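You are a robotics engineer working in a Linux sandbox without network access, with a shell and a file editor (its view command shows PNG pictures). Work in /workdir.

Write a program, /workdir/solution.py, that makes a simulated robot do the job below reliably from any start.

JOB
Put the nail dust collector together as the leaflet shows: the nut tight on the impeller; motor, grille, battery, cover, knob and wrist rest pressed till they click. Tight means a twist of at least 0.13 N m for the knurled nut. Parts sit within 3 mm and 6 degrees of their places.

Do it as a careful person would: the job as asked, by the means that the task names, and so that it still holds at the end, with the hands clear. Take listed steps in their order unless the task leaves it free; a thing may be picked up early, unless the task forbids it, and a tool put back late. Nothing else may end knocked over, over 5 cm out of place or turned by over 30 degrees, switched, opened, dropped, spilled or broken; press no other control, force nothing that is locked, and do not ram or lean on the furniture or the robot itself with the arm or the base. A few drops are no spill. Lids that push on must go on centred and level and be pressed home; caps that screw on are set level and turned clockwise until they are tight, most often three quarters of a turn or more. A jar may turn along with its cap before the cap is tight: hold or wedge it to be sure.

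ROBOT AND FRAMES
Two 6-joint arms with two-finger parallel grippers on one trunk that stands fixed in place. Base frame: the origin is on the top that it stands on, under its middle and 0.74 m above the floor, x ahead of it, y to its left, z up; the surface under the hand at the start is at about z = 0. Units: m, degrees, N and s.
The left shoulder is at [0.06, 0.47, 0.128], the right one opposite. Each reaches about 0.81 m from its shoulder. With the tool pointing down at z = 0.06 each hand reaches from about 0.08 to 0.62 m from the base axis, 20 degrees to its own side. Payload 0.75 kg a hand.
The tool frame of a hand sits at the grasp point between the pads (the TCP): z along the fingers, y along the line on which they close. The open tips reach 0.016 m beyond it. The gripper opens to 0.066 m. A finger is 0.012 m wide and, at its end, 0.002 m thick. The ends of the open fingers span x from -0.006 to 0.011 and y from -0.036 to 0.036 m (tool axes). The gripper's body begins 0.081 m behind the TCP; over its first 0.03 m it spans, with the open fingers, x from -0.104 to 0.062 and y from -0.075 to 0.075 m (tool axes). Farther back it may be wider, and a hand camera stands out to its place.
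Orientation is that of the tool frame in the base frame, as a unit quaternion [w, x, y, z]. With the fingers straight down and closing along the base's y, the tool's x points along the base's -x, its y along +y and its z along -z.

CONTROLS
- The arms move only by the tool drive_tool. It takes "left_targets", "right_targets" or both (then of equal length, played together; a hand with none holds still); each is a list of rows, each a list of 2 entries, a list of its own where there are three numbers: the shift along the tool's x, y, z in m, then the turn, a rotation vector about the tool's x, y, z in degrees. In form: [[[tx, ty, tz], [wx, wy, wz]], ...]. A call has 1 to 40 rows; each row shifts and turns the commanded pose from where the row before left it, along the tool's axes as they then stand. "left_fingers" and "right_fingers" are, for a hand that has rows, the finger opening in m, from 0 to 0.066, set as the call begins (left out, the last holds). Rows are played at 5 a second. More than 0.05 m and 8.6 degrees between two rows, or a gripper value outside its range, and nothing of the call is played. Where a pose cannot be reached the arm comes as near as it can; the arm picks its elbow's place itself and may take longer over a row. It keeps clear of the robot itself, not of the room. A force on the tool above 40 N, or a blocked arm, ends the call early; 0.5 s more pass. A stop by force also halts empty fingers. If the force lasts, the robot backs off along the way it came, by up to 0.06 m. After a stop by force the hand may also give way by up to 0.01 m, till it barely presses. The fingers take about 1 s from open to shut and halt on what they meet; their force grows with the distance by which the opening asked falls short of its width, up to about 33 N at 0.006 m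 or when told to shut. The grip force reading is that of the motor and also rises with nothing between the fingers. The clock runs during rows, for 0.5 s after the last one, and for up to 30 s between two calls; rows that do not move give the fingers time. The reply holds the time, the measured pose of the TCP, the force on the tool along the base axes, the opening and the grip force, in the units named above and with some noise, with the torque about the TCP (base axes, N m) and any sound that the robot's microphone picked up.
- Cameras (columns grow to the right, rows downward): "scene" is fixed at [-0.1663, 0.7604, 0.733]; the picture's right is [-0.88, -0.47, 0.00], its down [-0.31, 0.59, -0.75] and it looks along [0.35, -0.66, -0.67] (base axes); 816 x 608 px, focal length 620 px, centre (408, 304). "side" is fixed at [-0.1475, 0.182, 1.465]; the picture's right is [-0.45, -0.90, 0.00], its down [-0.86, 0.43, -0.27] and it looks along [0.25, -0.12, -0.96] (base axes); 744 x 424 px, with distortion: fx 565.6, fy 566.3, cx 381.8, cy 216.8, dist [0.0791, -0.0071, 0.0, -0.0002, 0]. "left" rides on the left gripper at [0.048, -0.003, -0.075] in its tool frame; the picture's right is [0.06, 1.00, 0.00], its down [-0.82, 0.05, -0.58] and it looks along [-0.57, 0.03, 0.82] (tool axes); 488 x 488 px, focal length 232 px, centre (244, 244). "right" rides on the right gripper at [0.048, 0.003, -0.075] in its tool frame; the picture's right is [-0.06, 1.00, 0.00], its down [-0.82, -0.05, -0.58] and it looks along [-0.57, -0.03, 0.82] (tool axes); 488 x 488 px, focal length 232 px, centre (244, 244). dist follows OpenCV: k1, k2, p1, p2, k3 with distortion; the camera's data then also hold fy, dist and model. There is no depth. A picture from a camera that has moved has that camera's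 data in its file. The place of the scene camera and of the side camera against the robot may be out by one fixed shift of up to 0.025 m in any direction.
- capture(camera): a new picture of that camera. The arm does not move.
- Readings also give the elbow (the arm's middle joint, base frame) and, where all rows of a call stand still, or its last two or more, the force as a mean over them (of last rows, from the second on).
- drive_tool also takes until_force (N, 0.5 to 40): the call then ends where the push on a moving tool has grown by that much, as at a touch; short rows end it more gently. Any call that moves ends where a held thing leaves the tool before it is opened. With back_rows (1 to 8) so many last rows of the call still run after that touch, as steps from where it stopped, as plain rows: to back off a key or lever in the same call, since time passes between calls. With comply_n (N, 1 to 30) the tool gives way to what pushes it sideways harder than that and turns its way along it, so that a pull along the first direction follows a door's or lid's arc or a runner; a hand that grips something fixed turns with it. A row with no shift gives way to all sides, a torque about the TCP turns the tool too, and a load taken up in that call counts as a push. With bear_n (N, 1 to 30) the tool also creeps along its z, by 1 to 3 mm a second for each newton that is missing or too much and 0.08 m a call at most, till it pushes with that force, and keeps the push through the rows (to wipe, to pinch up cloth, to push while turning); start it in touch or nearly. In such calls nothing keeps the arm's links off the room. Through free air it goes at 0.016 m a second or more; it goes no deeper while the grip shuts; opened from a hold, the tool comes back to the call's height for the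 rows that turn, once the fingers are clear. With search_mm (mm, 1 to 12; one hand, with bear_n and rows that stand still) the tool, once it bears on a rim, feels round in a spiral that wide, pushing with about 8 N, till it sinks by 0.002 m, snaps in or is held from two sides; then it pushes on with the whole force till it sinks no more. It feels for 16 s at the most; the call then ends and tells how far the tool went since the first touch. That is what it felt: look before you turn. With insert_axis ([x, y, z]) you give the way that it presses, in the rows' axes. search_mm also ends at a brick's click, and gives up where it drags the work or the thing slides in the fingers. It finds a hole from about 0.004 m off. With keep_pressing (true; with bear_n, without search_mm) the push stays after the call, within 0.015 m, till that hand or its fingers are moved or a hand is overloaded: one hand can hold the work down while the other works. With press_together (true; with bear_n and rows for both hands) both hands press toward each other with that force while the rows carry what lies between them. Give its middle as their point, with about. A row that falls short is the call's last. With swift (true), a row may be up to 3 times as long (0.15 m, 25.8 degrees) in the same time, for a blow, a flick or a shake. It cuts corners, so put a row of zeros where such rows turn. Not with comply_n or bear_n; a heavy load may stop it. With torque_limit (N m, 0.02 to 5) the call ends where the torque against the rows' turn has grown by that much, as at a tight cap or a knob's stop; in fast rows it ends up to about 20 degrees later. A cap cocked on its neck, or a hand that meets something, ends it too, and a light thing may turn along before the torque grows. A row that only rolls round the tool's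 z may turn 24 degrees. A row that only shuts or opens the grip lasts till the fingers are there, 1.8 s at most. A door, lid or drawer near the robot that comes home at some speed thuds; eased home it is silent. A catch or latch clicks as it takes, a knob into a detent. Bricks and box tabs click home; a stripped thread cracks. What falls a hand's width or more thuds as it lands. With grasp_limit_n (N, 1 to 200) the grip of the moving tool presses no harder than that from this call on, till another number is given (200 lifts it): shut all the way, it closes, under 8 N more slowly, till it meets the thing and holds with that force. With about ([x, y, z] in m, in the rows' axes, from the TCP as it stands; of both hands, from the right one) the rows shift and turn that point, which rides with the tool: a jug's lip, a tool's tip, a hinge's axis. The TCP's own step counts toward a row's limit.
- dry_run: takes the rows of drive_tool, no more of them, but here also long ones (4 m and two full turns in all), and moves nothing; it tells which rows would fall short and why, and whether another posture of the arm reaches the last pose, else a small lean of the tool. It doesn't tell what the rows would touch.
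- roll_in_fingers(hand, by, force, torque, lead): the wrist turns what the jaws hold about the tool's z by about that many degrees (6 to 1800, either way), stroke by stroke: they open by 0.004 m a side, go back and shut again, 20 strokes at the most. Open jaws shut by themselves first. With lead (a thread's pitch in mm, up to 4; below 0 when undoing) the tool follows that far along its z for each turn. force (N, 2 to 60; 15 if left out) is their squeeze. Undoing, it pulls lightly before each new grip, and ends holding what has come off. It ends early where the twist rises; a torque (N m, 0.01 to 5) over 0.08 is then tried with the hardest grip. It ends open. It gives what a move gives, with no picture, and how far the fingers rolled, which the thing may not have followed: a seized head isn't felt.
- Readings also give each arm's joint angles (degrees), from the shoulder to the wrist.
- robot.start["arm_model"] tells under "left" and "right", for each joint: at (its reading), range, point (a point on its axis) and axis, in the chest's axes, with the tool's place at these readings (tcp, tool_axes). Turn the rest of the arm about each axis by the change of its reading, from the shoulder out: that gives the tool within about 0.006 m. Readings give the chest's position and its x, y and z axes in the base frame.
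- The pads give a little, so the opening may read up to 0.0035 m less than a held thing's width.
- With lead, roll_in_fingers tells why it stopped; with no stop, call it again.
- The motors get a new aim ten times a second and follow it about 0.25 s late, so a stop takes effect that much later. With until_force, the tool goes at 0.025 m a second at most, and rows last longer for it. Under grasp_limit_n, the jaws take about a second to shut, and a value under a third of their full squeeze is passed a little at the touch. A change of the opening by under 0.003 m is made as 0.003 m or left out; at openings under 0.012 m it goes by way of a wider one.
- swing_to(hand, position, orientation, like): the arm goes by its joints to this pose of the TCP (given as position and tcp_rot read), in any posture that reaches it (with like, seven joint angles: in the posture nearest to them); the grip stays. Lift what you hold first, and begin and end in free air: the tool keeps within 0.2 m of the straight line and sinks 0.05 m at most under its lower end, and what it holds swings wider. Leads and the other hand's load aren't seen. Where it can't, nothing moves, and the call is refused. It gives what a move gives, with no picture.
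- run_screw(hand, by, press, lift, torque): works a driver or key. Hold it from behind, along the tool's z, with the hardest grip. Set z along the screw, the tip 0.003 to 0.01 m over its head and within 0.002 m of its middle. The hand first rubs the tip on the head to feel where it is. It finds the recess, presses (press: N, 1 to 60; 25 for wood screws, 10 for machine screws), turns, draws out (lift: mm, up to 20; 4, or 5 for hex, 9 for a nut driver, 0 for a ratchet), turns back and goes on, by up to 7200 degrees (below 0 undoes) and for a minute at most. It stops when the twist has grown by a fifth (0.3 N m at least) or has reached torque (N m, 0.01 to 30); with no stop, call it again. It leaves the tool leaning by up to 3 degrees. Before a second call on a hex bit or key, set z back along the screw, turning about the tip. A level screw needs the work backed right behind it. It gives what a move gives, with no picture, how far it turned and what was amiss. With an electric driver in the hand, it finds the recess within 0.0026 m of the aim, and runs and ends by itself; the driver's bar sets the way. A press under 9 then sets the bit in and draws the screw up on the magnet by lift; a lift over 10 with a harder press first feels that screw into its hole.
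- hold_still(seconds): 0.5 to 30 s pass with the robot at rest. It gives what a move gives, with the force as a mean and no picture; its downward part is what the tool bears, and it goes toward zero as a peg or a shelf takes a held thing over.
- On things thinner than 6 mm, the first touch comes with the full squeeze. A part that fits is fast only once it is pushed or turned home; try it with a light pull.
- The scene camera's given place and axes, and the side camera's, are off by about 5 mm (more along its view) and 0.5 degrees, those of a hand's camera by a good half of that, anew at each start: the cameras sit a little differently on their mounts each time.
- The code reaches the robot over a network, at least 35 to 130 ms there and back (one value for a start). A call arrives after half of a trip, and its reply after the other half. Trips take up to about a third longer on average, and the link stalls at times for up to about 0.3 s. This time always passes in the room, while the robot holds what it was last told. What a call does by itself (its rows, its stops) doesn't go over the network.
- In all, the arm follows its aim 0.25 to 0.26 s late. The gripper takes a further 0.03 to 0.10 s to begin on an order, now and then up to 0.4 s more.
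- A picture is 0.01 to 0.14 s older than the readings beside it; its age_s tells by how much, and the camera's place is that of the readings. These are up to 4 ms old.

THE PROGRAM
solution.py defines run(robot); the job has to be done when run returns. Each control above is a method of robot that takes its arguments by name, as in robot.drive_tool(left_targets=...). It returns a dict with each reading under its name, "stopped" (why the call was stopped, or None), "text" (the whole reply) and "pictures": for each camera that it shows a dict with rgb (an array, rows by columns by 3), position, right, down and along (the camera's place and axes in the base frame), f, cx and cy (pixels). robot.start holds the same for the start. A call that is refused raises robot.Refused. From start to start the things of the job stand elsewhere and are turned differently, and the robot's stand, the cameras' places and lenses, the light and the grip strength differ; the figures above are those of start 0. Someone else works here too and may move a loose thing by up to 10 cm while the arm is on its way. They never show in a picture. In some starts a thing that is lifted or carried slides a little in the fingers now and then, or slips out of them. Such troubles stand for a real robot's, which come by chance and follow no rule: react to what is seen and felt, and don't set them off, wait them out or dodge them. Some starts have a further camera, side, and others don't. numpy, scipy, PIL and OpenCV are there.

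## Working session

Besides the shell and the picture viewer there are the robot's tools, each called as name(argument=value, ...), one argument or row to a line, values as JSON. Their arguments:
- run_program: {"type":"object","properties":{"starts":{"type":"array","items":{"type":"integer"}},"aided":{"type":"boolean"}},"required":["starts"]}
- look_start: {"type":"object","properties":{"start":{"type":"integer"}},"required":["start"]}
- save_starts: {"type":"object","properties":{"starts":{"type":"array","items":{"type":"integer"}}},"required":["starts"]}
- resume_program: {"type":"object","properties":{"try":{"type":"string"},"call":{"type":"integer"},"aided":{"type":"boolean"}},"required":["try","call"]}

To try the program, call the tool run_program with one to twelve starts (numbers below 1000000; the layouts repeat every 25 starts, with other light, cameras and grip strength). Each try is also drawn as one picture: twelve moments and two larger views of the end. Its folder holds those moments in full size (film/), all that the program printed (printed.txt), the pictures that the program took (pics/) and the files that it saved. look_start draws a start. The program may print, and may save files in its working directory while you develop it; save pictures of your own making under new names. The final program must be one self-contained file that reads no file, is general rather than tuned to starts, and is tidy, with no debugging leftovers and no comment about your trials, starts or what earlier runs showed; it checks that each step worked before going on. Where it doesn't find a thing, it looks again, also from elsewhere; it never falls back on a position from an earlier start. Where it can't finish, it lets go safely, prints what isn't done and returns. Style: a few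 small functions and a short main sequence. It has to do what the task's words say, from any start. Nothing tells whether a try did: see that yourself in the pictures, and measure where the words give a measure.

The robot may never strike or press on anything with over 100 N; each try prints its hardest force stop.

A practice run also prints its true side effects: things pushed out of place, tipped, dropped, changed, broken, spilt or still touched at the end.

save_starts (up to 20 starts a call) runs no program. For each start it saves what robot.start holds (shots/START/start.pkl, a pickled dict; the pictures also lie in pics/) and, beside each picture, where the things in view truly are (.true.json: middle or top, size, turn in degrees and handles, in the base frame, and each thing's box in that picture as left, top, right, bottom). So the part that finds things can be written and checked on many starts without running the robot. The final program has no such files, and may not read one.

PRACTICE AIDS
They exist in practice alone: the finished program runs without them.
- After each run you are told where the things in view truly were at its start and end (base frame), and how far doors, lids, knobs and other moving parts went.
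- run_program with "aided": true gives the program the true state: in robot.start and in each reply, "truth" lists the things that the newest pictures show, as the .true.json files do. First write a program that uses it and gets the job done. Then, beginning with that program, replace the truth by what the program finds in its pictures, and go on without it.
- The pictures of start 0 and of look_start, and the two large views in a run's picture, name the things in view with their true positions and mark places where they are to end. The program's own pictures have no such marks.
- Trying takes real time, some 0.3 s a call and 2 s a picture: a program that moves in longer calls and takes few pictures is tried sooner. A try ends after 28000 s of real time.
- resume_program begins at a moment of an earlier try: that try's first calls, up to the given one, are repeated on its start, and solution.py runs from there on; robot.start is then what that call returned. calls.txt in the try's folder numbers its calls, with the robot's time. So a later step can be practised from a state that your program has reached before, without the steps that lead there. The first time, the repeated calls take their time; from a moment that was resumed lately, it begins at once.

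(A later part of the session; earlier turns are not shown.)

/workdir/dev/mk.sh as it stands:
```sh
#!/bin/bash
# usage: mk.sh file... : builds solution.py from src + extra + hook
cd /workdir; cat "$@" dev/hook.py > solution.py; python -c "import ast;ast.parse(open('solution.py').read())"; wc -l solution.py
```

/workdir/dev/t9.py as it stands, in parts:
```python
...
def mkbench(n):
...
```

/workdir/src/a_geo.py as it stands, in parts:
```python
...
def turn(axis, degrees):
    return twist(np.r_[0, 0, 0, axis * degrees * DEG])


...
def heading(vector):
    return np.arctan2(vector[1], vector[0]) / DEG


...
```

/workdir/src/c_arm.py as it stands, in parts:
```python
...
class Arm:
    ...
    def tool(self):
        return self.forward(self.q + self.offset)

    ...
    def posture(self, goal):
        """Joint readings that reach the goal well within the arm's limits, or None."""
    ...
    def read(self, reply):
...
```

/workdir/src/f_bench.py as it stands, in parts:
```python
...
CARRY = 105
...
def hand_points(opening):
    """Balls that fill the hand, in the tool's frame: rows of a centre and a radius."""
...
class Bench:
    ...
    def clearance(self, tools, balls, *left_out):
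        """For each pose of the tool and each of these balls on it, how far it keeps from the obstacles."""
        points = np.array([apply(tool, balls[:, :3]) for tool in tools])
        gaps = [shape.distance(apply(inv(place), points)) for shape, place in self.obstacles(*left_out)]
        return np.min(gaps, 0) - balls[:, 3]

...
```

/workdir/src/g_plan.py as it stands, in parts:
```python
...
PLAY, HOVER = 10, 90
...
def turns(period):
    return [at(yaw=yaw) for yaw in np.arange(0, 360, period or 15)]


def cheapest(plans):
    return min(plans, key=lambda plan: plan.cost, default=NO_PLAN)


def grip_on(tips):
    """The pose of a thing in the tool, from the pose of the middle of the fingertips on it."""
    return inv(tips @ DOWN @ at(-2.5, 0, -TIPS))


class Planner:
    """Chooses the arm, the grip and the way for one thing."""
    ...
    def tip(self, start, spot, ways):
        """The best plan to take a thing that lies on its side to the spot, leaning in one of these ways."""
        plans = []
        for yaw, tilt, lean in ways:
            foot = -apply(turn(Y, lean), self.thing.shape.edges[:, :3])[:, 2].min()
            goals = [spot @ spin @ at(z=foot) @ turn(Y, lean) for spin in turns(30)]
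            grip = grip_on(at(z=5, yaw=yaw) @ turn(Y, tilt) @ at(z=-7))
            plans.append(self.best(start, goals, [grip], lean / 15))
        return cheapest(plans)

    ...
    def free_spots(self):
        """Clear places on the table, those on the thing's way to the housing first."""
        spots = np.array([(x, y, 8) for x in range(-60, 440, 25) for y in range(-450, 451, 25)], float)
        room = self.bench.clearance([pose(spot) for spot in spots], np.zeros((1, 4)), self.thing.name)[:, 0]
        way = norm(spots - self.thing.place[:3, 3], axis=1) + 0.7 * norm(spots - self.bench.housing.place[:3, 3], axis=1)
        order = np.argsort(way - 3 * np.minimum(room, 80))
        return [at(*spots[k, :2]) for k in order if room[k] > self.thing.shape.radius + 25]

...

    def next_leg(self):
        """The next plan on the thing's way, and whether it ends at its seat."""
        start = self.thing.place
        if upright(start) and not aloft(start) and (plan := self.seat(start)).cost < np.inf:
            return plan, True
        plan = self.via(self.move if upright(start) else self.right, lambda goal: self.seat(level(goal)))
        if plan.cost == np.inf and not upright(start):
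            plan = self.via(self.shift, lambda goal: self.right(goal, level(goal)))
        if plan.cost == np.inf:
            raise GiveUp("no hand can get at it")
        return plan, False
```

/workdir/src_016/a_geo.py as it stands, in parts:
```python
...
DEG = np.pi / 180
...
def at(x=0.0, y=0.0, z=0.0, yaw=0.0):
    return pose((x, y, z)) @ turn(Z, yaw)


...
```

```bash
cd /workdir; cat dev/off.py dev/t9.py dev/sh.py dev/t22.py dev/t25.py dev/t24.py; ls runs; ls shots | head -50
```

```text
import sys,pickle,time,glob,os;sys.path.insert(0,'/workdir/dev')
exec(''.join(open(f).read() for f in sorted(glob.glob('/workdir/src/[a-y]_*.py'))))
np.set_printoptions(precision=2,suppress=True,linewidth=170)
from mont import mont
class Stub:
    Refused=Exception
class Lazy(View):
    last=[]
    def __init__(s,arm,p):
        s.arm,s.q,s.opening,s.pic=arm,arm.q.copy(),arm.opening,p
    def __getattr__(s,k):
        if k not in('focal','centre','rgb','soft','light','tint','rays','free'):raise AttributeError(k)
        q,o=s.arm.q,s.arm.opening;s.arm.q,s.arm.opening=s.q,s.opening;View.__init__(s,s.arm,s.pic);s.arm.q,s.arm.opening=q,o
        Lazy.last.append(s)
        if len(Lazy.last)>40:
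            x=Lazy.last.pop(0)
            for kk in('rgb','soft','light','tint','rays','free'):x.__dict__.pop(kk,None)
        return s.__dict__[k]
def loadrun(name):
    L=pickle.load(open(glob.glob(f'/workdir/runs/{name}/log.pkl')[-1],'rb'));r=Stub();r.start=L[0][2]
    arms={s:Arm(r,s) for s in('left','right')};views=[]
    if 'pictures' in r.start and r.start['left_width']>.06:
        for a in arms.values():a.mount=fit_mount(View(a,r.start['pictures'][a.side]))[0]
    n=0
    for k,(name,kw,rep) in enumerate(L[1:],1):
        if name!='note':n+=1
        if name=='capture':
            a=arms[kw['camera']];p=rep['pictures'][a.side];v=Lazy(a,p);v.call=n;v.tag=L[k+1][1].get('tag') if k+1<len(L) else None;v.truth=rep.get('truth');views.append(v)
        elif rep and 'left_position' in rep:
            for a in arms.values():a.read(rep)
    return L,arms,views
def truth(n):
    out={}
    import json
    for f in glob.glob(f'/workdir/shots/{n%25}/pics/*.true.json'):
        for t in json.load(open(f))['things']:out[t['name'].split()[-1].replace('pack','battery')]=(np.array(t['centre'])*1e3,t['yaw'])
    return out
def bgr(v):return np.uint8(v.rgb[...,::-1]).copy()
def draw(v,items,z=2,crop=None,others=()):
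    im=cv2.resize(bgr(v),None,fx=z,fy=z,interpolation=cv2.INTER_CUBIC);U=[]
    for shape,T in items:
        S=v.visible(shape,T,others)
        if not len(S):continue
        u=v.project(apply(inv(v.camera)@T,S[:,:3]));U.append(u)
        for p in u:cv2.circle(im,tuple(np.round(((p+.5)*z-.5)*8).astype(int)),9,(0,0,255),-1,cv2.LINE_AA,3)
    if crop and U:
        u=np.vstack(U);h=int(max(crop,(u.max(0)-u.min(0)).max()/2+8));h=min(h,244);m=np.clip(((u.min(0)+u.max(0))/2).astype(int),h,488-h);im=im[(m[1]-h)*z:(m[1]+h)*z,(m[0]-h)*z:(m[0]+h)*z]
    return im
def load007(n):
    L,arms,V=loadrun(f'007_start{n}');o,H=pickle.load(open('/workdir/dev/cal007.pkl','rb'))[n]
    for s,a in arms.items():a.offset=o[s]
    return arms,V,H
N007=(0,1,3,4,7,14,17,20,21,23)
def ba(build,p0,free,items,rounds=(4,3,2,2),show=True):
    """items: [view,frame,body,slack,others]; frame is the prior mean"""
    p=dict(p0);xs=[np.zeros(6) if len(it)<6 else it[5] for it in items];nf=len(free)
    for reach in rounds:
        sh=build(**p);A=np.eye(nf)*.05;b=np.zeros(nf);blocks=[];ms=[]
        for it,x in zip(items,xs):
            v,F,B,slack,oth=it[:5];place=F@twist(x)@B;eye=apply(inv(place),v.camera[:3,3]);S=sh.outline(eye)
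            vis=v.visible(sh,place,oth);idx=np.array([np.flatnonzero((S==r).all(1))[0] for r in vis],int)
            if len(idx)<12:blocks.append(None);continue
            C=inv(v.camera)@F;e,n,w=v.edges(moved(C@twist(x)@B,S[idx]),reach,2.)
            f=lambda S,x:((v.project(apply(C@twist(x)@B,S[idx,:3]))-e)*n).sum(1)
            r=f(S,x);cols=[]
            for k in free:
                for h in(1e-4,-1e-4):
                    S2=build(**{**p,k:p[k]+h}).outline(eye)
                    if len(S2)==len(S):break
                cols.append((f(S2,x)-r)/h)
            Jp=np.array(cols).T;Jx=np.array([(f(S,x+np.eye(6)[i]*1e-5)-r)/1e-5 for i in range(6)]).T
            W=w/((.3+.15*reach**1.3)**2+(2*r)**2);Hxx=Jx.T*W@Jx+np.diag(slack**-2.);Hpx=Jp.T*W@Jx;gx=Jx.T*W@r+x/slack**2;Hi=inv(Hxx)
            A+=Jp.T*W@Jp-Hpx@Hi@Hpx.T;b+=Jp.T*W@r-Hpx@Hi@gx;blocks.append((Hi,Hpx,gx));ms.append(np.mean(np.sqrt(w)*np.exp(-(r/.9)**2)))
        d=-np.linalg.solve(A,b)*1.3;p.update({k:p[k]+x for k,x in zip(free,d)})
        xs=[x if bl is None else x-1.3*bl[0]@(bl[2]+bl[1].T@d/1.3) for x,bl in zip(xs,blocks)]
    if show:print(len(items),' '.join(f'{k}={p[k]:.2f}({s:.2f})' for k,s in zip(free,np.sqrt(np.diag(inv(A))))),'match',np.percentile(ms,[10,50,90]))
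    return p,[it[1]@twist(x)@it[2] for it,x in zip(items,xs)]
def replay(name):
    """views with notes attached, calibrated arms"""
    L,arms,V=loadrun(name);c=[l[1] for l in L if l[0]=='note' and l[1]['tag'] in('cal','resume')]
    base=0
    if c and c[0]['tag']=='cal':
        for a,o,m in zip(arms.values(),c[0]['o'],c[0]['m']):a.offset=o;a.mount=m
    elif c:
        base=c[0]['mark']['call']
        for a,d in zip(arms.values(),c[0]['mark']['arms']):a.offset=d['offset'];a.mount=d['mount'];a.hue=d['hue']
    it=iter(V);v=None;nm=''
    for n,kw,rep in L[1:]:
        if n=='capture':v=next(it);v.notes={};v.call+=base;v.name=nm
        elif n=='note' and v is not None:
            v.notes[kw['tag']]=kw;nm=v.name=kw.get('name',nm)
    return L,arms,V
KIT={t.name:t for t in kit()}
def show(v,z=1,crop=None):
    it=[];n=v.notes;lab=f'{v.call} {v.name}'
    if 'measure' in n:it.append((KIT[v.name].shape,n['measure']['place']));lab+=f" m{n['measure']['match']:.2f}"
    if 'load' in n:it.append((KIT[v.name].shape,v.tool@n['load']['grip']));lab+=f" l{n['load']['match']:.2f}"
    im=draw(v,it,z,crop if 'housing' not in n else None)
    if 'housing' in n:
        S=v.visible(KIT['housing'].shape,n['housing']['place'],it);lab+=f" h{n['housing']['match']:.2f}"
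        for p in v.project(apply(inv(v.camera)@n['housing']['place'],S[:,:3])):cv2.circle(im,tuple(np.round(((p+.5)*z-.5)*8).astype(int)),9,(255,0,255),-1,cv2.LINE_AA,3)
    return im,lab+' '+' '.join(k for k in n if k not in('measure','load','housing'))
def sheet(V,cols=4,w=400,out='/workdir/dev/m.png',z=2,crop=None):
    r=[show(v,z,crop) for v in V];mont([x[0] for x in r],cols,out,w,[x[1] for x in r])
def note(*a,**k):pass
def say(*a):print(*a)
exec(open('/workdir/dev/off.py').read())
def mkbench(n):
    r=Stub();r.start=pickle.load(open(f'/workdir/shots/{n}/start.pkl','rb'));b=Bench(r);T=truth(n)
    for k,t in b.things.items():
        c,yaw=T[k]
        if k=='housing':t.place=at(c[0],c[1],0,yaw+90)
        elif k=='leaflet':t.place=at(c[0],c[1],0,yaw+90)@at(-96)
        elif k=='motor':t.place=at(c[0],c[1],0,yaw+MY)@at(-8)@t.lies[0].pose
        elif k in('battery','cover'):t.place=at(c[0],c[1],0,yaw+90)
        else:t.place=at(c[0],c[1],0,yaw)
    return b
MY=0
def desc(p,start):
    if p.cost==np.inf:return 'NONE'
    t=start@inv(p.grip);g=p.goal@inv(p.grip)
    return f"{p.arm.side[0]}{p.cost:.1f}/t{np.degrees(np.arccos(min(1,-g[2,2]))):.0f}"
if __name__=='__main__':
  for n in map(int,sys.argv[1:]):
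    b=mkbench(n);out=[];t0=time.time()
    for name in 'motor impeller nut filter grille battery cover knob rest'.split():
        t=b.things[name];s=name[:3]+':'
        for k in range(3):
            try:p,fin=Planner(b,t).next_leg()
            except Failure:s+='NONE';break
            s+=desc(p,t.place)
            if fin:break
            s+=f'>({p.goal[0,3]:.0f},{p.goal[1,3]:.0f})';t.place=level(p.goal) if p.goal[2,2]>.5 else p.goal
        out.append(s);b.fitted[name]=t.seat
    print(n,' '.join(out),f'{time.time()-t0:.0f}s',flush=True)
exec(open('/workdir/dev/off.py').read())
L,arms,V=replay(sys.argv[1]);lo,hi=int(sys.argv[2]),int(sys.argv[3]);V=[v for v in V if lo<=v.call<=hi]
cols=int(sys.argv[4]) if len(sys.argv)>4 else 4
sheet(V,cols,1500//cols,crop=int(sys.argv[5]) if len(sys.argv)>5 else None);print(len(V))
exec(open('/workdir/dev/off.py').read())
for run in sys.argv[1:]:
    L,arms,V=replay(run);k=0;print('==',run);prev=None
    for n,kw,r in L[1:]:
        if n=='note':continue
        k+=1
        if n=='drive_tool':
            s='left' if 'left_targets' in kw else 'right';a=arms[s];a.read(r)
            if (r['stopped'] and not any(x in kw for x in('until_force','torque_limit','search_mm'))) or 'out of reach' in r['text']:
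                print(k,s,len(kw[s+'_targets']),'tips',apply(a.tool,TIPS*Z),'from',prev[s],'F',a.force,'o',round(a.opening),'|',[l[:260] for l in r['text'].split('\n') if l.startswith('stopped') or 'reach' in l or 'heard' in l])
            prev=prev or {};prev[s]=apply(a.tool,TIPS*Z)
exec(open('/workdir/dev/off.py').read())
ALL=int(os.environ.get("ALL",0))
for run in sys.argv[1:]:
    L,arms,V=replay(run);k=0;print('==',run);H=None;on=False;t=0
    for n,kw,r in L[1:]:
        if n=='note':
            if kw['tag']=='housing':H=kw['place']
            if kw['tag']=='stroke':on=True
            if kw['tag']=='after':on=False
            continue
        k+=1
        if n=='drive_tool':
            s='left' if 'left_targets' in kw else 'right';a=arms[s];a.read(r)
            if on:
                T=H@at(*WELL,39);g=apply(a.tool,TIPS*Z)-T[:3,3];rows=kw[s+'_targets']
                kind='fing' if s+'_fingers' in kw else 'TURN' if 'torque_limit' in kw else 'back' if rows[0][0]==[0,0,0] and rows[0][1][2] else 'move'
                if ALL or kind!="move" or r.get("heard"):print(k,kind,round(r['time']-t,1),g.round(1),'tilt',(a.tool[:2,2]/DEG).round(1),'F',a.force,'T',r[s+'_wrist_torque'][2],'o',round(a.opening,1),r[s+'_grip_force'],'q5',round(a.q[5]/DEG),(r.get('heard') or '')[:20],(r['stopped'] or '')[:90])
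            t=r['time']
exec(open('/workdir/dev/off.py').read())
for run in sys.argv[1:]:
    L,arms,V=replay(run);H0=[l[1]['H'] for l in L if l[0]=='note' and l[1]['tag']=='cal'][0]
    print('==',run);last=None;rows=[]
    for v in V:
        n=v.notes
        if 'housing' in n and n['housing']['match']>.5:
            P=n['housing']['place'];c=at(-20,30,60);g=gap(H0@c,P@c)
            key=(v.name,v.arm.side[0])
            if key!=last:print('\n',*key,end=': ');last=key
            print('[%.1f %.1f %.1f|%.1f]%s'%(*g[:3],g[5]/DEG,'E' if 'load' not in n else ''),end=' ')
    print()
003_start0
004_start0
005_start0
006_start11
006_start13
006_start2
007_start0
007_start1
007_start14
007_start17
007_start20
007_start21
007_start23
007_start3
007_start4
007_start7
008_start4
009_start0
010_start0
010_start2
011_start0
012_start0
013_start0
014_start0
015_start0
016_start0
016_start11
016_start2
016_start7
017_start11
0
1
10
11
12
13
14
15
16
17
18
19
2
20
21
22
23
24
3
4
5
6
7
8
9
```

```bash
cd /workdir; sed -i 's/except Failure:s+=/except GiveUp:s+=/' dev/t9.py; (OMP_NUM_THREADS=1 python dev/t9.py 0 1 2 3 4 5 6 7 8 9 10 11 12 > dev/pa.txt 2>&1 &  OMP_NUM_THREADS=1 python dev/t9.py 13 14 15 16 17 18 19 20 21 22 23 24 > dev/pb.txt 2>&1; wait); cat dev/pa.txt dev/pb.txt
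```

```text
0 mot:r8.1/t37>(190,-275)r4.5/t0 imp:l0.2/t0 nut:r2.3/t0 fil:l0.5/t0 gri:l0.3/t0 bat:r0.5/t0 cov:r0.3/t0 kno:r0.0/t0 res:r0.4/t0 16s
1 mot:r8.3/t35>(190,-250)r4.4/t0 imp:l0.2/t0 nut:l4.4/t12>(415,100)l2.4/t0 fil:l0.3/t0 gri:l0.3/t0 bat:r0.8/t0 cov:r0.5/t0 kno:r2.0/t24 res:r0.2/t0 23s
2 mot:r8.9/t35>(390,-175)r4.7/t0 imp:l0.1/t0 nut:r2.6/t0 fil:l0.0/t0 gri:l0.1/t0 bat:r0.8/t0 cov:r0.5/t0 kno:r0.0/t0 res:r1.3/t12 15s
3 mot:r8.5/t35>(165,-100)l5.2/t12 imp:l0.1/t0 nut:l4.8/t12>(415,275)l2.3/t0 fil:l0.1/t0 gri:l0.0/t0 bat:r3.2/t24 cov:r2.0/t12 kno:r0.5/t0 res:r5.3/t36 38s
4 mot:r8.2/t50>(90,-200)r5.0/t12 imp:l0.1/t0 nut:r3.0/t0 fil:l0.0/t0 gri:l0.1/t0 bat:r1.0/t0 cov:r0.5/t0 kno:r1.4/t12 res:r1.2/t12 13s
5 mot:r8.5/t35>(215,-275)r4.9/t12 imp:l0.1/t0 nut:r2.9/t0 fil:l0.0/t0 gri:l0.1/t0 bat:r4.9/t36 cov:r0.4/t0 kno:r0.3/t0 res:r2.4/t12 14s
6 mot:r8.6/t35>(140,-100)r4.9/t12 imp:l0.1/t0 nut:r2.9/t0 fil:l0.3/t0 gri:l0.1/t0 bat:r0.6/t0 cov:r2.0/t12 kno:r0.0/t0 res:r2.0/t12 19s
7 mot:r9.3/t37>(265,-275)r4.5/t0 imp:l1.7/t12 nut:r2.3/t0 fil:r1.7/t12 gri:l1.8/t12 bat:r0.7/t0 cov:r0.8/t0 kno:r0.0/t0 res:r0.1/t0 14s
8 mot:r9.2/t37>(115,-175)r4.7/t0 imp:l0.1/t0 nut:r2.6/t0 fil:l0.0/t0 gri:l0.1/t0 bat:r0.6/t0 cov:r0.7/t0 kno:r0.0/t0 res:r1.3/t12 18s
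9 mot:r7.7/t37>(290,-250)r5.0/t0 imp:l0.1/t0 nut:r2.9/t0 fil:l0.0/t0 gri:l0.1/t0 bat:r0.8/t0 cov:r1.4/t0 kno:r0.1/t0 res:r2.1/t12 17s
10 mot:r7.6/t37>(65,-150)r4.4/t0 imp:l1.7/t12 nut:r2.3/t0 fil:l2.1/t12 gri:l1.7/t12 bat:r0.2/t0 cov:r0.3/t0 kno:r0.5/t0 res:r0.6/t0 19s
11 mot:r7.5/t50>(290,-400)r4.4/t0 imp:l0.1/t0 nut:r2.4/t0 fil:l0.0/t0 gri:l0.1/t0 bat:r0.8/t0 cov:r5.2/t24 kno:r0.2/t0 res:r0.6/t0 13s
12 mot:r8.4/t35>(290,-225)r4.9/t12 imp:l0.1/t0 nut:r2.9/t0 fil:l0.1/t0 gri:l0.1/t0 bat:r0.3/t0 cov:r0.8/t0 kno:r0.9/t0 res:r1.6/t12 14s
13 mot:r7.5/t50>(315,-300)r4.4/t0 imp:l0.1/t0 nut:r2.3/t0 fil:l0.0/t0 gri:l0.1/t0 bat:r1.0/t0 cov:r0.4/t0 kno:r0.0/t0 res:r5.0/t0 14s
14 mot:r11.5/t50>(90,75)l4.4/t0 imp:l0.1/t0 nut:r2.7/t0>(165,-50)l2.4/t0 fil:l0.0/t0 gri:l0.1/t0 bat:l1.3/t0 cov:r2.9/t12 kno:r0.5/t0 res:r5.4/t36 26s
15 mot:r7.4/t35>(90,-175)r4.5/t0 imp:l1.7/t12 nut:r2.6/t0 fil:l2.0/t12 gri:l1.7/t12 bat:r2.6/t24 cov:r0.2/t0 kno:r0.0/t0 res:r0.2/t0 21s
16 mot:l9.7/t37>(140,75)l4.4/t0 imp:l0.1/t0 nut:r2.5/t0>(140,-25)l2.3/t0 fil:l0.3/t0 gri:l0.0/t0 bat:r0.4/t0 cov:r0.8/t0 kno:r0.0/t0 res:r3.2/t24 27s
17 mot:r8.2/t37>(240,-275)r4.4/t0 imp:l1.7/t12 nut:r2.3/t0 fil:l2.0/t12 gri:l1.7/t12 bat:r0.6/t0 cov:r3.3/t24 kno:r0.0/t0 res:r0.1/t0 19s
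18 mot:r9.0/t37>(315,-225)r4.4/t0 imp:l0.2/t0 nut:r2.3/t0 fil:l0.3/t0 gri:l0.3/t0 bat:r0.3/t0 cov:r1.3/t12 kno:r0.2/t0 res:r0.2/t0 11s
19 mot:r7.7/t35>(315,-375)r4.5/t0 imp:l1.7/t12 nut:r3.3/t12>(140,-300)r2.3/t0 fil:l1.8/t12 gri:l1.6/t12 bat:r0.2/t0 cov:r0.2/t0 kno:r0.2/t0 res:r0.2/t0 17s
20 mot:r10.2/t20>(415,-300)r7.6/t37>(415,-300)r4.4/t0 imp:l0.2/t0 nut:r4.3/t24>(140,-300)r2.3/t0 fil:l0.3/t0 gri:l0.3/t0 bat:l6.2/t24>(215,125)r3.8/t24 cov:r0.5/t0 kno:r0.1/t0 res:r0.4/t0 36s
21 mot:r11.5/t37>(290,-150)r5.2/t12 imp:l0.1/t0 nut:NONE fil:l0.0/t0 gri:l0.0/t0 bat:r0.9/t0 cov:r0.9/t0 kno:r0.0/t0 res:r2.2/t12 34s
22 mot:r8.0/t35>(90,-225)r4.9/t12 imp:l0.1/t0 nut:r2.9/t0 fil:l0.2/t0 gri:l0.0/t0 bat:r0.7/t0 cov:r0.3/t0 kno:r1.1/t12 res:r2.6/t12 18s
23 mot:l8.5/t35>(240,-125)r5.7/t24 imp:l0.1/t0 nut:l5.8/t24>(-60,100)l3.0/t0 fil:l0.0/t0 gri:l0.0/t0 bat:l0.4/t0 cov:r1.1/t0 kno:r1.2/t12 res:r2.6/t24 27s
24 mot:r9.0/t37>(165,-150)r5.0/t12 imp:l0.1/t0 nut:r3.0/t0 fil:l0.2/t0 gri:l0.0/t0 bat:r0.4/t0 cov:r0.3/t0 kno:r0.0/t0 res:r1.7/t12 15s
```

View /workdir/start0/pics/000_scene.png

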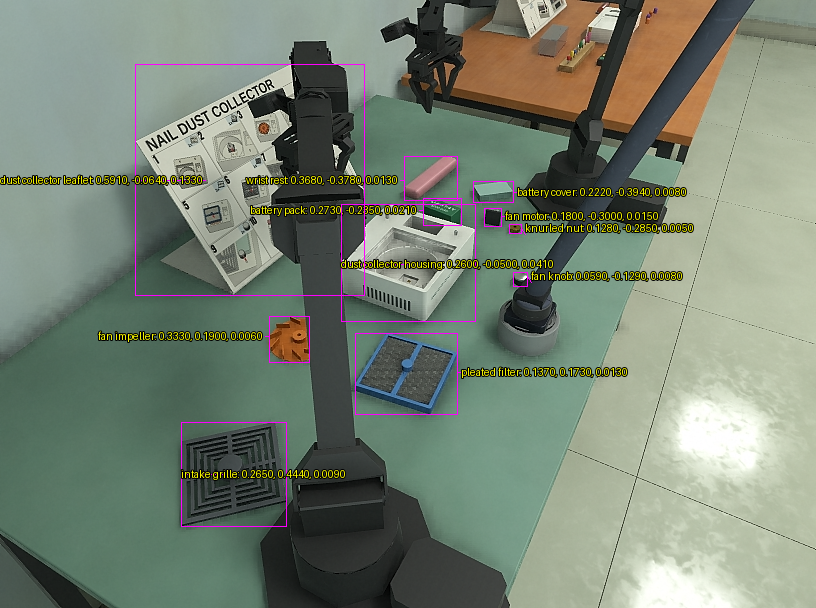

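```bash
cd /workdir; cat > dev/t33.py <<'E'
exec(open('/workdir/dev/t9.py').read().split("if __name__")[0])
for n in (21,20,1,3,23,19):
    b=mkbench(n);print(n,{k:np.round(t.place[:2,3]).tolist() for k,t in b.things.items()}, round(heading(b.housing.place[:,0])))
b=mkbench(21)
for nm in('motor','impeller'):b.fitted[nm]=b.things[nm].seat
t=b.things['nut'];P=Planner(b,t)
for arm in b.arms:
  for tilt in (0,-12,12,-24,24,-36,36,-48):
    tips=at(0,0,t.grip+5*abs(np.sin(tilt*DEG)))
    out=[]
    for spin in turns(0):
        g=grip_on(tips@spin@turn(Y,tilt));tool=t.place@inv(g)
        q=arm.posture(tool)
        tools=[at(z=z)@tool for z in np.linspace(0,CARRY,5)]
        if q is None:out.append('   .');continue
        if any(arm.posture(a) is None for a in(tools[-1],tool@at(z=-HOVER))):out.append('   ^');continue
        out.append('%4d'%b.clearance(tools+[tool@at(z=-HOVER)],hand_points(34),'nut').min())
    print(arm.side[0],'%3d'%tilt,''.join(out))
E
python dev/t33.py
```

```text
21 {'housing': [260.0, 50.0], 'leaflet': [506.0, 8.0], 'motor': [281.0, -111.0], 'impeller': [378.0, 271.0], 'nut': [78.0, -304.0], 'filter': [24.0, 162.0], 'grille': [292.0, 463.0], 'battery': [171.0, -117.0], 'cover': [219.0, -225.0], 'knob': [91.0, -70.0], 'rest': [384.0, -222.0]} 0
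20 {'housing': [260.0, -50.0], 'leaflet': [487.0, -29.0], 'motor': [541.0, -304.0], 'impeller': [320.0, 168.0], 'nut': [96.0, -349.0], 'filter': [116.0, 245.0], 'grille': [500.0, 353.0], 'battery': [421.0, -11.0], 'cover': [419.0, -161.0], 'knob': [19.0, -316.0], 'rest': [284.0, -319.0]} 0
1 {'housing': [260.0, -50.0], 'leaflet': [497.0, 25.0], 'motor': [186.0, -244.0], 'impeller': [399.0, 176.0], 'nut': [444.0, 2.0], 'filter': [229.0, 186.0], 'grille': [355.0, 364.0], 'battery': [83.0, -184.0], 'cover': [299.0, -226.0], 'knob': [116.0, -352.0], 'rest': [448.0, -341.0]} 0
3 {'housing': [310.0, 100.0], 'leaflet': [558.0, 61.0], 'motor': [122.0, -119.0], 'impeller': [334.0, 300.0], 'nut': [464.0, 25.0], 'filter': [85.0, 206.0], 'grille': [337.0, 495.0], 'battery': [85.0, -34.0], 'cover': [317.0, -239.0], 'knob': [101.0, -223.0], 'rest': [421.0, -107.0]} 0
23 {'housing': [210.0, 100.0], 'leaflet': [467.0, 130.0], 'motor': [275.0, -176.0], 'impeller': [357.0, 303.0], 'nut': [-82.0, 42.0], 'filter': [8.0, 193.0], 'grille': [283.0, 492.0], 'battery': [373.0, 187.0], 'cover': [121.0, -211.0], 'knob': [272.0, -38.0], 'rest': [384.0, -58.0]} 0
19 {'housing': [310.0, -100.0], 'leaflet': [529.0, -12.0], 'motor': [305.0, -392.0], 'impeller': [369.0, 170.0], 'nut': [99.0, -334.0], 'filter': [196.0, 170.0], 'grille': [469.0, 390.0], 'battery': [419.0, -304.0], 'cover': [218.0, -416.0], 'knob': [304.0, -256.0], 'rest': [458.0, -439.0]} 0
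l   0    .   .   .   .   .   .   .   .   .   .   .   .   .   .   .   .   .   .   .   .   .   .   .   .
l -12    .   .   .   .   .   .   .   .   .   .   .   .   .   .   .   .   .   .   .   .   .   .   .   .
l  12    .   .   .   .   .   .   .   .   .   .   .   .   .   .   .   .   .   .   .   .   .   .   .   .
l -24    .   .   .   .   .   .   .   .   .   .   .   .   .   .   .   .   .   .   .   .   .   .   .   .
l  24    .   .   .   .   .   .   .   .   .   .   .   .   .   .   .   .   .   .   .   .   .   .   .   .
l -36    .   .   .   .   .   .   .   .   .   .   .   .   .   .   .   .   .   .   .   .   .   .   .   .
l  36    .   .   .   .   .   .   .   .   .   .   .   .   .   .   .   .   .   .   .   .   .   .   .   .
l -48    .   .   .   .   .   .   .   .   .   .   .   .   .   .   .   .   .   .   .   .   .   .   .   .
r   0   16  20  19   7   0  -3  -4  -2   5 -17 -34   . -40 -31 -12   3  -3  -3  -3   0   9  22  19  15
r -12    .   .   .   .  -9  -3   0  10  12  -1  -9   .   .  -8   1  15   8   0  -5  -9   .   .   .   .
r  12   38  40  40  24  10   0  -4 -11   .   .   .   .   .   .   .   . -10  -3   2  13  28  43  40  38
r -24    .   .   .   . -13  -2   9  25  25  21  19   .   .  19  22  27  21   6  -5 -15   .   .   .   .
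r  24   53  49  45  42  24   8  -4   .   .   .   .   .   .   .   .   . -13  -2  11  28  43  46  43  42
r -36    .   .   .   . -13   1  20  39  43  44   .   .   .   .  47  44  36  15  -2 -17   .   .   .   .
r  36   37  50  46  43  39  18  -1 -17   .   .   .   .   .   .   .   . -13   2  22  18  18  18  15  14
r -48    .   .   .   . -13   8  31  30  21  22   .   .   .   .  48  45  40  26   3 -17   .   .   .   .
```

```bash
cd /workdir; ls shots/21/pics
```

```text
000_left.json
000_left.png
000_left.true.json
000_right.json
000_right.png
000_right.true.json
000_scene.json
000_scene.png
000_scene.true.json
000_side.json
000_side.png
000_side.true.json
```

```bash
cd /workdir; python - <<'E'
p='src/g_plan.py';s=open(p).read()
old=s[s.index("        plans = []\n        for spot in self.free_spots()[:60]:"):s.index("    def next_leg")]
new='''        plans, barren = [], []
        for spot in self.free_spots():
            if len(plans) < 5 and all(norm(spot - other) > 40 for other in barren):
                plan = first(self.thing.place, spot)
                if plan.cost < np.inf and (onward := then(plan.goal).cost) < np.inf:
                    plans.append(plan._replace(cost=plan.cost + onward + 0.1 * len(plans)))
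                else:
                    barren.append(spot)
        return cheapest(plans)

'''
open(p,'w').write(s.replace(old,new))
E
(OMP_NUM_THREADS=1 python dev/t9.py 21 14 16 > dev/pa.txt 2>&1 &  OMP_NUM_THREADS=1 python dev/t9.py 20 23 3 > dev/pb.txt 2>&1; wait); cat dev/pa.txt dev/pb.txt
cat > dev/names.py <<'E'
import ast,builtins,sys,symtable
src=open(sys.argv[1]).read();top=symtable.symtable(src,'s','exec')
defined={s.get_name() for s in top.get_symbols() if s.is_assigned() or s.is_imported() or s.is_namespace()}|set(dir(builtins))
used=set()
def walk(t):
    for s in t.get_symbols():
        if s.is_referenced() and (s.is_global() or t is top):
            used.add(s.get_name())
            if s.get_name() not in defined:print('undefined',s.get_name(),'in',t.get_name())
        if t is not top and t.get_type()=='function' and s.is_local() and not s.is_referenced() and s.get_name()!='_' and not any(s.get_name() in [x.get_name() for x in c.get_symbols()] for c in t.get_children()):print('unused local',s.get_name(),'in',t.get_name())
    for c in t.get_children():walk(c)
walk(top)
print('unused globals',[s.get_name() for s in top.get_symbols() if s.get_name() not in used])
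tree=ast.parse(src);attrs={n.attr for n in ast.walk(tree) if isinstance(n,ast.Attribute) and isinstance(n.ctx,ast.Load)}
print('unused methods',[f.name for c in tree.body if isinstance(c,ast.ClassDef) for f in c.body if isinstance(f,ast.FunctionDef) and f.name not in attrs and f.name!='__init__'])
print('long lines',[i+1 for i,l in enumerate(src.split('\n')) if len(l)>130])
E
dev/mk.sh src/[a-i]*.py; python dev/names.py solution.py
```

```text
21 mot:r11.5/t37>(290,-150)r5.2/t12 imp:l0.1/t0 nut:r3.3/t0>(115,0)l2.8/t0 fil:l0.0/t0 gri:l0.0/t0 bat:r0.9/t0 cov:r0.9/t0 kno:r0.0/t0 res:r2.2/t12 25s
14 mot:r11.7/t50>(140,-50)l4.5/t0 imp:l0.1/t0 nut:r2.5/t0>(165,-50)l2.4/t0 fil:l0.0/t0 gri:l0.1/t0 bat:l1.3/t0 cov:r2.9/t12 kno:r0.5/t0 res:r5.4/t36 21s
16 mot:l9.7/t37>(140,75)l4.4/t0 imp:l0.1/t0 nut:r2.5/t0>(140,-25)l2.3/t0 fil:l0.3/t0 gri:l0.0/t0 bat:r0.4/t0 cov:r0.8/t0 kno:r0.0/t0 res:r3.2/t24 21s
20 mot:r10.2/t20>(415,-300)r7.6/t37>(415,-300)r4.4/t0 imp:l0.2/t0 nut:r4.3/t24>(140,-300)r2.3/t0 fil:l0.3/t0 gri:l0.3/t0 bat:l6.1/t24>(215,125)r3.8/t24 cov:r0.5/t0 kno:r0.1/t0 res:r0.4/t0 31s
23 mot:l8.5/t35>(240,-125)r5.7/t24 imp:l0.1/t0 nut:l5.8/t24>(-60,100)l3.0/t0 fil:l0.0/t0 gri:l0.0/t0 bat:l0.4/t0 cov:r1.1/t0 kno:r1.2/t12 res:r2.6/t24 27s
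3 mot:r8.5/t35>(165,-100)l5.2/t12 imp:l0.1/t0 nut:l4.8/t12>(415,275)l2.3/t0 fil:l0.1/t0 gri:l0.0/t0 bat:r3.2/t24 cov:r2.0/t12 kno:r0.5/t0 res:r5.3/t36 25s
1447 solution.py
unused local .0 in genexpr
unused local corners in leaflet_shape
unused local inner in filter_shape
unused local bar in filter_shape
unused local .0 in genexpr
unused local .0 in genexpr
unused local self in ramp
unused local start in straight
unused local step in dip
unused local step in nudge
unused local pushed in wind
unused local start in wind
unused local self in profile
unused local .0 in genexpr
unused local .0 in genexpr
unused local .0 in genexpr
unused local .0 in genexpr
unused local .0 in genexpr
unused local opening in hand_points
unused local robot in __init__
unused local left_out in obstacles
unused local .0 in genexpr
unused local points in clearance
unused local self in station
unused local agreed in learn_arms
unused local enough in learn_arms
unused local .0 in genexpr
unused local .0 in genexpr
unused local .0 in genexpr
unused local start in best
unused local grips in best
unused local extra in best
unused local .0 in genexpr
unused local tips in carry
unused local spot in move
unused local spot in tip
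unused local foot in tip
unused local .0 in genexpr
unused local .0 in genexpr
unused local .0 in genexpr
unused local .0 in genexpr
unused globals ['os']
unused methods ['__getattr__']
long lines [256, 797, 1389, 1437, 1439, 1444, 1445]
```

```bash
cd /workdir; python dev/t25.py 016_start0 016_start7 | cut -c1-190 | tail -70; cat runs/016_start0/printed.txt | head -40
```

```text
== 016_start0
== 016_start7
163 fing 2.1 [0.3 0.3 0.7] tilt [0.3 0. ] F [-0.6 -0.8  4.1] T -0.05 o 22.8 9.6 q5 -159  
164 TURN 7.9 [ 0.2  0.3 -0.7] tilt [ 0.1 -0. ] F [-1.  -1.   4.6] T 0.08 o 22.8 9.1 q5 160  
165 fing 1.9 [-0.3 -0.4 -2.2] tilt [-0.  -0.3] F [-2.7 -1.5  0.8] T -0.01 o 39.8 0.0 q5 160  
166 back 3.6 [-0.1 -1.9 -3.2] tilt [-0.1 -0.6] F [-0.8 -0.8  0.5] T -0.07 o 39.8 0.1 q5 -159  
173 fing 1.9 [-0.8 -0.7 -0.5] tilt [ 0.1 -0.6] F [0.1 1.5 2.5] T -0.02 o 23.5 12.6 q5 -159  
174 TURN 8.2 [-0.9 -2.  -1.2] tilt [-0.1 -0.8] F [0.7 1.1 4.2] T 0.09 o 23.5 12.5 q5 160  
175 fing 1.9 [ 0.2 -1.4 -1.3] tilt [ 0.3 -0.7] F [-0.6 -0.6 -0.7] T 0.03 o 40.5 0.0 q5 160  
176 back 3.5 [-0.  -1.5 -1.3] tilt [ 0.1 -0.7] F [-0.6 -1.5 -0.2] T -0.03 o 40.5 0.0 q5 -159  
179 fing 2.1 [-0.7 -0.9 -1.5] tilt [-0.4 -0.8] F [0.5 2.1 2.1] T -0.03 o 22.8 8.9 q5 -159  
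180 TURN 8.2 [-1.  -2.  -2.3] tilt [-0.4 -0.9] F [-2.  -2.2  0.7] T 0.11 o 22.8 8.9 q5 160  
181 fing 1.9 [-0.4 -1.3 -2.2] tilt [-0.2 -0.8] F [-0.6 -1.1  0.5] T 0.0 o 39.8 0.2 q5 160  
182 back 3.6 [ 0.  -1.2 -2.1] tilt [-0.1 -0.8] F [-0.9 -0.7  0.6] T -0.01 o 39.8 0.1 q5 -159  
185 fing 2.0 [-0.2 -0.3 -2. ] tilt [-0.5 -0.8] F [-1.7 -0.5  0.6] T -0.02 o 23.1 12.7 q5 -159  
186 TURN 12.5 [-0.2 -0.1 -2.7] tilt [-0.4 -0.8] F [0.4 4.  1.6] T 0.07 o 23.1 12.7 q5 160  
187 fing 2.0 [-0.8 -0.9 -2.8] tilt [-0.5 -0.9] F [-0.6 -1.  -0.3] T 0.04 o 40.1 0.0 q5 160  
188 back 3.6 [ 0.3 -1.  -3. ] tilt [-0.3 -0.9] F [ 0.3 -0.5 -0.4] T -0.06 o 40.1 0.1 q5 -159  
191 fing 2.1 [-0.6 -0.6 -1.3] tilt [-0.  -0.1] F [-3.5 -2.2  2. ] T 0.09 o 23.1 11.8 q5 -159  
192 TURN 7.8 [-0.3 -0.6 -2.5] tilt [-0.1 -0.1] F [-0.2  1.8  2.7] T 0.06 o 23.1 11.5 q5 160  
193 fing 2.0 [-0.5 -1.9 -2.7] tilt [-0.2 -0.3] F [-1.9 -0.4  0.4] T 0.05 o 40.1 0.1 q5 160  
194 back 3.5 [ 0.3 -2.8 -3.5] tilt [-0.1 -0.5] F [-0.5 -1.3  0.9] T -0.08 o 40.1 0.1 q5 -159  
198 fing 1.9 [-1.2 -1.4 -1.4] tilt [-0.2 -0.6] F [0.8 3.1 1.1] T -0.02 o 22.8 12.0 q5 -159  
199 TURN 8.0 [-1.9 -3.3 -2.1] tilt [-0.5 -1. ] F [-1.6 -3.9  2.8] T 0.08 o 22.8 11.9 q5 160 pop 
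200 fing 2.2 [-0.6 -2.  -2.3] tilt [-0.1 -0.5] F [-0.2 -0.8  0.6] T 0.03 o 39.8 0.0 q5 160 snap 
201 back 3.5 [-0.1 -1.  -2.2] tilt [ 0.1 -0.3] F [2.4 4.  0.3] T -0.03 o 39.8 0.2 q5 -159  
205 fing 2.1 [-0.3 -0.7  0.7] tilt [0.3 0. ] F [-2.9 -4.3  0.4] T -0.03 o 22.8 33.1 q5 -158  
206 TURN 6.9 [-0.1 -2.4 -0.1] tilt [ 0.4 -0.5] F [0.3 0.9 1.7] T -0.28 o 22.8 33.3 q5 101  stopped in row 30 (right hand): the torque grew by the amount asked; the commanded pose is
207 fing 2.0 [-0.4 -1.9 -0.1] tilt [ 0.3 -0.3] F [0.  0.4 0.6] T -0.04 o 39.8 0.1 q5 100  
208 back 2.9 [-0.2 -2.9 -0.3] tilt [ 0.2 -0.5] F [-0.6  0.5  0.1] T 0.01 o 39.8 0.1 q5 -160  
221 fing 2.2 [-0.6 -0.7  0.5] tilt [ 0.2 -0.1] F [-1.1 -3.8 -0.5] T -0.03 o 22.4 33.0 q5 -160  
222 TURN 1.1 [0.1 0.1 0.4] tilt [ 0.4 -0. ] F [-0.2  1.   1.4] T -0.3 o 22.1 33.1 q5 -147 pop stopped in row 3 (right hand): the torque grew by the amount asked; the commanded pose is 
223 move 3.6 [ 2.2  1.2 -4.7] tilt [1.4 1.5] F [-4.8 -9.8 31.8] T -0.05 o 22.1 33.1 q5 -148 snap 
225 fing 2.0 [ 1.7  2.  -4. ] tilt [1.4 1.9] F [-0.1  1.6 -0.5] T -0.03 o 34.3 0.1 q5 -148  
227 fing 2.2 [ 0.6  2.  86.8] tilt [1.  1.3] F [ 0.4  0.4 -1.8] T 0.01 o 66.0 0.0 q5 -147  
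motor right 8.2 False 156
motor right 4.5 True 189
  tap [-0.3 -0.4 -2.7] [-2.   1.9  0.1] [-2.2 -5.2  4.7] 0
  home [ 1.3  1.4 -5.2] [-0.9  1.7  0.1] due 0
  seen [-0.5 -1.   0. ] [-1.3 -1.9 -0.3] 0.72
impeller left 0.3 True 258
  tap [-0.2  0.5 -5.2] [-0.1 -0.3 -0. ] [0.1 2.5 1.5] 0
  home [-0.3  0.2 -1.1] [-0.6 -0.5  0. ] due 0
  seen [ 0.1 -0.  -2.8] [ 0.3 -0.4  0. ] 0.67
nut right 1.4 True 333
Trouble with the nut: it lies askew in the fingers.
nut right 1.4 True 355
Trouble with the nut: it lies askew in the fingers.
nut right 1.4 True 380
Trouble with the nut: the fingers met something.
nut right 1.4 True 394
Trouble with the nut: the fingers met something.
nut right 1.4 True 411
Trouble with the nut: the fingers met something.
nut right 1.4 True 427
Trouble with the nut: the fingers met something.
nut right 1.4 True 442
Trouble with the nut: it lies askew in the fingers.
nut right 1.4 True 469
Trouble with the nut: the fingers met something.
nut right 1.4 True 485
Trouble with the nut: the fingers met something.
nut right 1.4 True 498
Trouble with the nut: the fingers met something.
Not done: nut, filter, grille, battery, cover, knob, rest (all tries failed).
calls 247 cpu 106
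```

run_program(
  starts=[0,5],
  aided=true,
)

```text
start 0: the program ran to its end; ended at 257 s after 103 calls; force stops 0; side effects: none; picture: runs/018_start0/film.png
truly, at the start (base frame, m): fan impeller middle [0.333, 0.19, 0.006], turned -176.0 degrees; pleated filter middle [0.137, 0.173, 0.013], turned -84.0 degrees; fan motor middle [0.18, -0.3, 0.015], turned -82.0 degrees; knurled nut middle [0.128, -0.285, 0.005], turned -142.0 degrees; intake grille middle [0.265, 0.444, 0.009], turned 43.0 degrees; battery pack middle [0.273, -0.235, 0.021], turned 82.0 degrees; battery cover middle [0.222, -0.394, 0.008], turned -48.0 degrees; fan knob middle [0.059, -0.129, 0.008], turned 172.0 degrees; wrist rest middle [0.368, -0.378, 0.013], turned -95.0 degrees; dust collector housing middle [0.26, -0.05, 0.041], turned -90.0 degrees; dust collector leaflet middle [0.591, -0.064, 0.133], turned -93.0 degrees
truly, at the end (base frame, m): fan impeller middle [0.333, 0.19, 0.006], turned -176.0 degrees; pleated filter middle [0.137, 0.173, 0.013], turned -84.0 degrees; fan motor middle [0.187, -0.303, 0.013], turned -69.0 degrees; knurled nut middle [0.077, -0.259, 0.005], turned -132.0 degrees; intake grille middle [0.265, 0.444, 0.009], turned 43.0 degrees; battery pack middle [0.273, -0.235, 0.021], turned 82.0 degrees; battery cover middle [0.222, -0.394, 0.008], turned -48.0 degrees; fan knob middle [0.059, -0.129, 0.008], turned 172.0 degrees; wrist rest middle [0.368, -0.378, 0.013], turned -95.0 degrees

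motor r 8.2 via 142; Trouble with the motor: it slipped out of the fingers.
Not done: motor, impeller, nut, filter, grille, battery, cover, knob, rest (row 1 steps farther than a row can; nothing moved).

calls 101 cpu 90

start 5: the program ran to its end; ended at 104 s after 49 calls; force stops 0; side effects: none; picture: runs/018_start5/film.png
truly, at the start (base frame, m): fan impeller middle [0.368, 0.201, 0.006], turned 155.0 degrees; pleated filter middle [0.076, 0.159, 0.013], turned -49.0 degrees; fan motor middle [0.202, -0.275, 0.015], turned 168.0 degrees; knurled nut middle [0.408, -0.278, 0.005], turned -69.0 degrees; intake grille middle [0.286, 0.436, 0.009], turned 98.0 degrees; battery pack middle [0.485, 0.014, 0.021], turned -12.0 degrees; battery cover middle [0.353, -0.2, 0.008], turned 178.0 degrees; fan knob middle [0.492, -0.151, 0.008], turned 7.0 degrees; wrist rest middle [0.493, -0.275, 0.013], turned 108.0 degrees; dust collector housing middle [0.31, 0.0, 0.041], turned -90.0 degrees; dust collector leaflet middle [0.658, 0.057, 0.133], turned -89.0 degrees
truly, at the end (base frame, m): fan impeller middle [0.368, 0.201, 0.006], turned 155.0 degrees; pleated filter middle [0.076, 0.159, 0.013], turned -49.0 degrees; fan motor middle [0.202, -0.275, 0.015], turned 168.0 degrees; knurled nut middle [0.408, -0.278, 0.005], turned -69.0 degrees; intake grille middle [0.286, 0.436, 0.009], turned 98.0 degrees; battery pack middle [0.485, 0.014, 0.021], turned -12.0 degrees; battery cover middle [0.353, -0.2, 0.008], turned 178.0 degrees; fan knob middle [0.492, -0.151, 0.008], turned 7.0 degrees; wrist rest middle [0.493, -0.275, 0.013], turned 108.0 degrees; dust collector housing middle [0.31, 0.0, 0.041], turned -90.0 degrees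; dust collector leaflet middle [0.658, 0.057, 0.133], turned -89.0 degrees
Not done: motor, impeller, nut, filter, grille, battery, cover, knob, rest (row 1 steps farther than a row can; nothing moved).

calls 47 cpu 19
```

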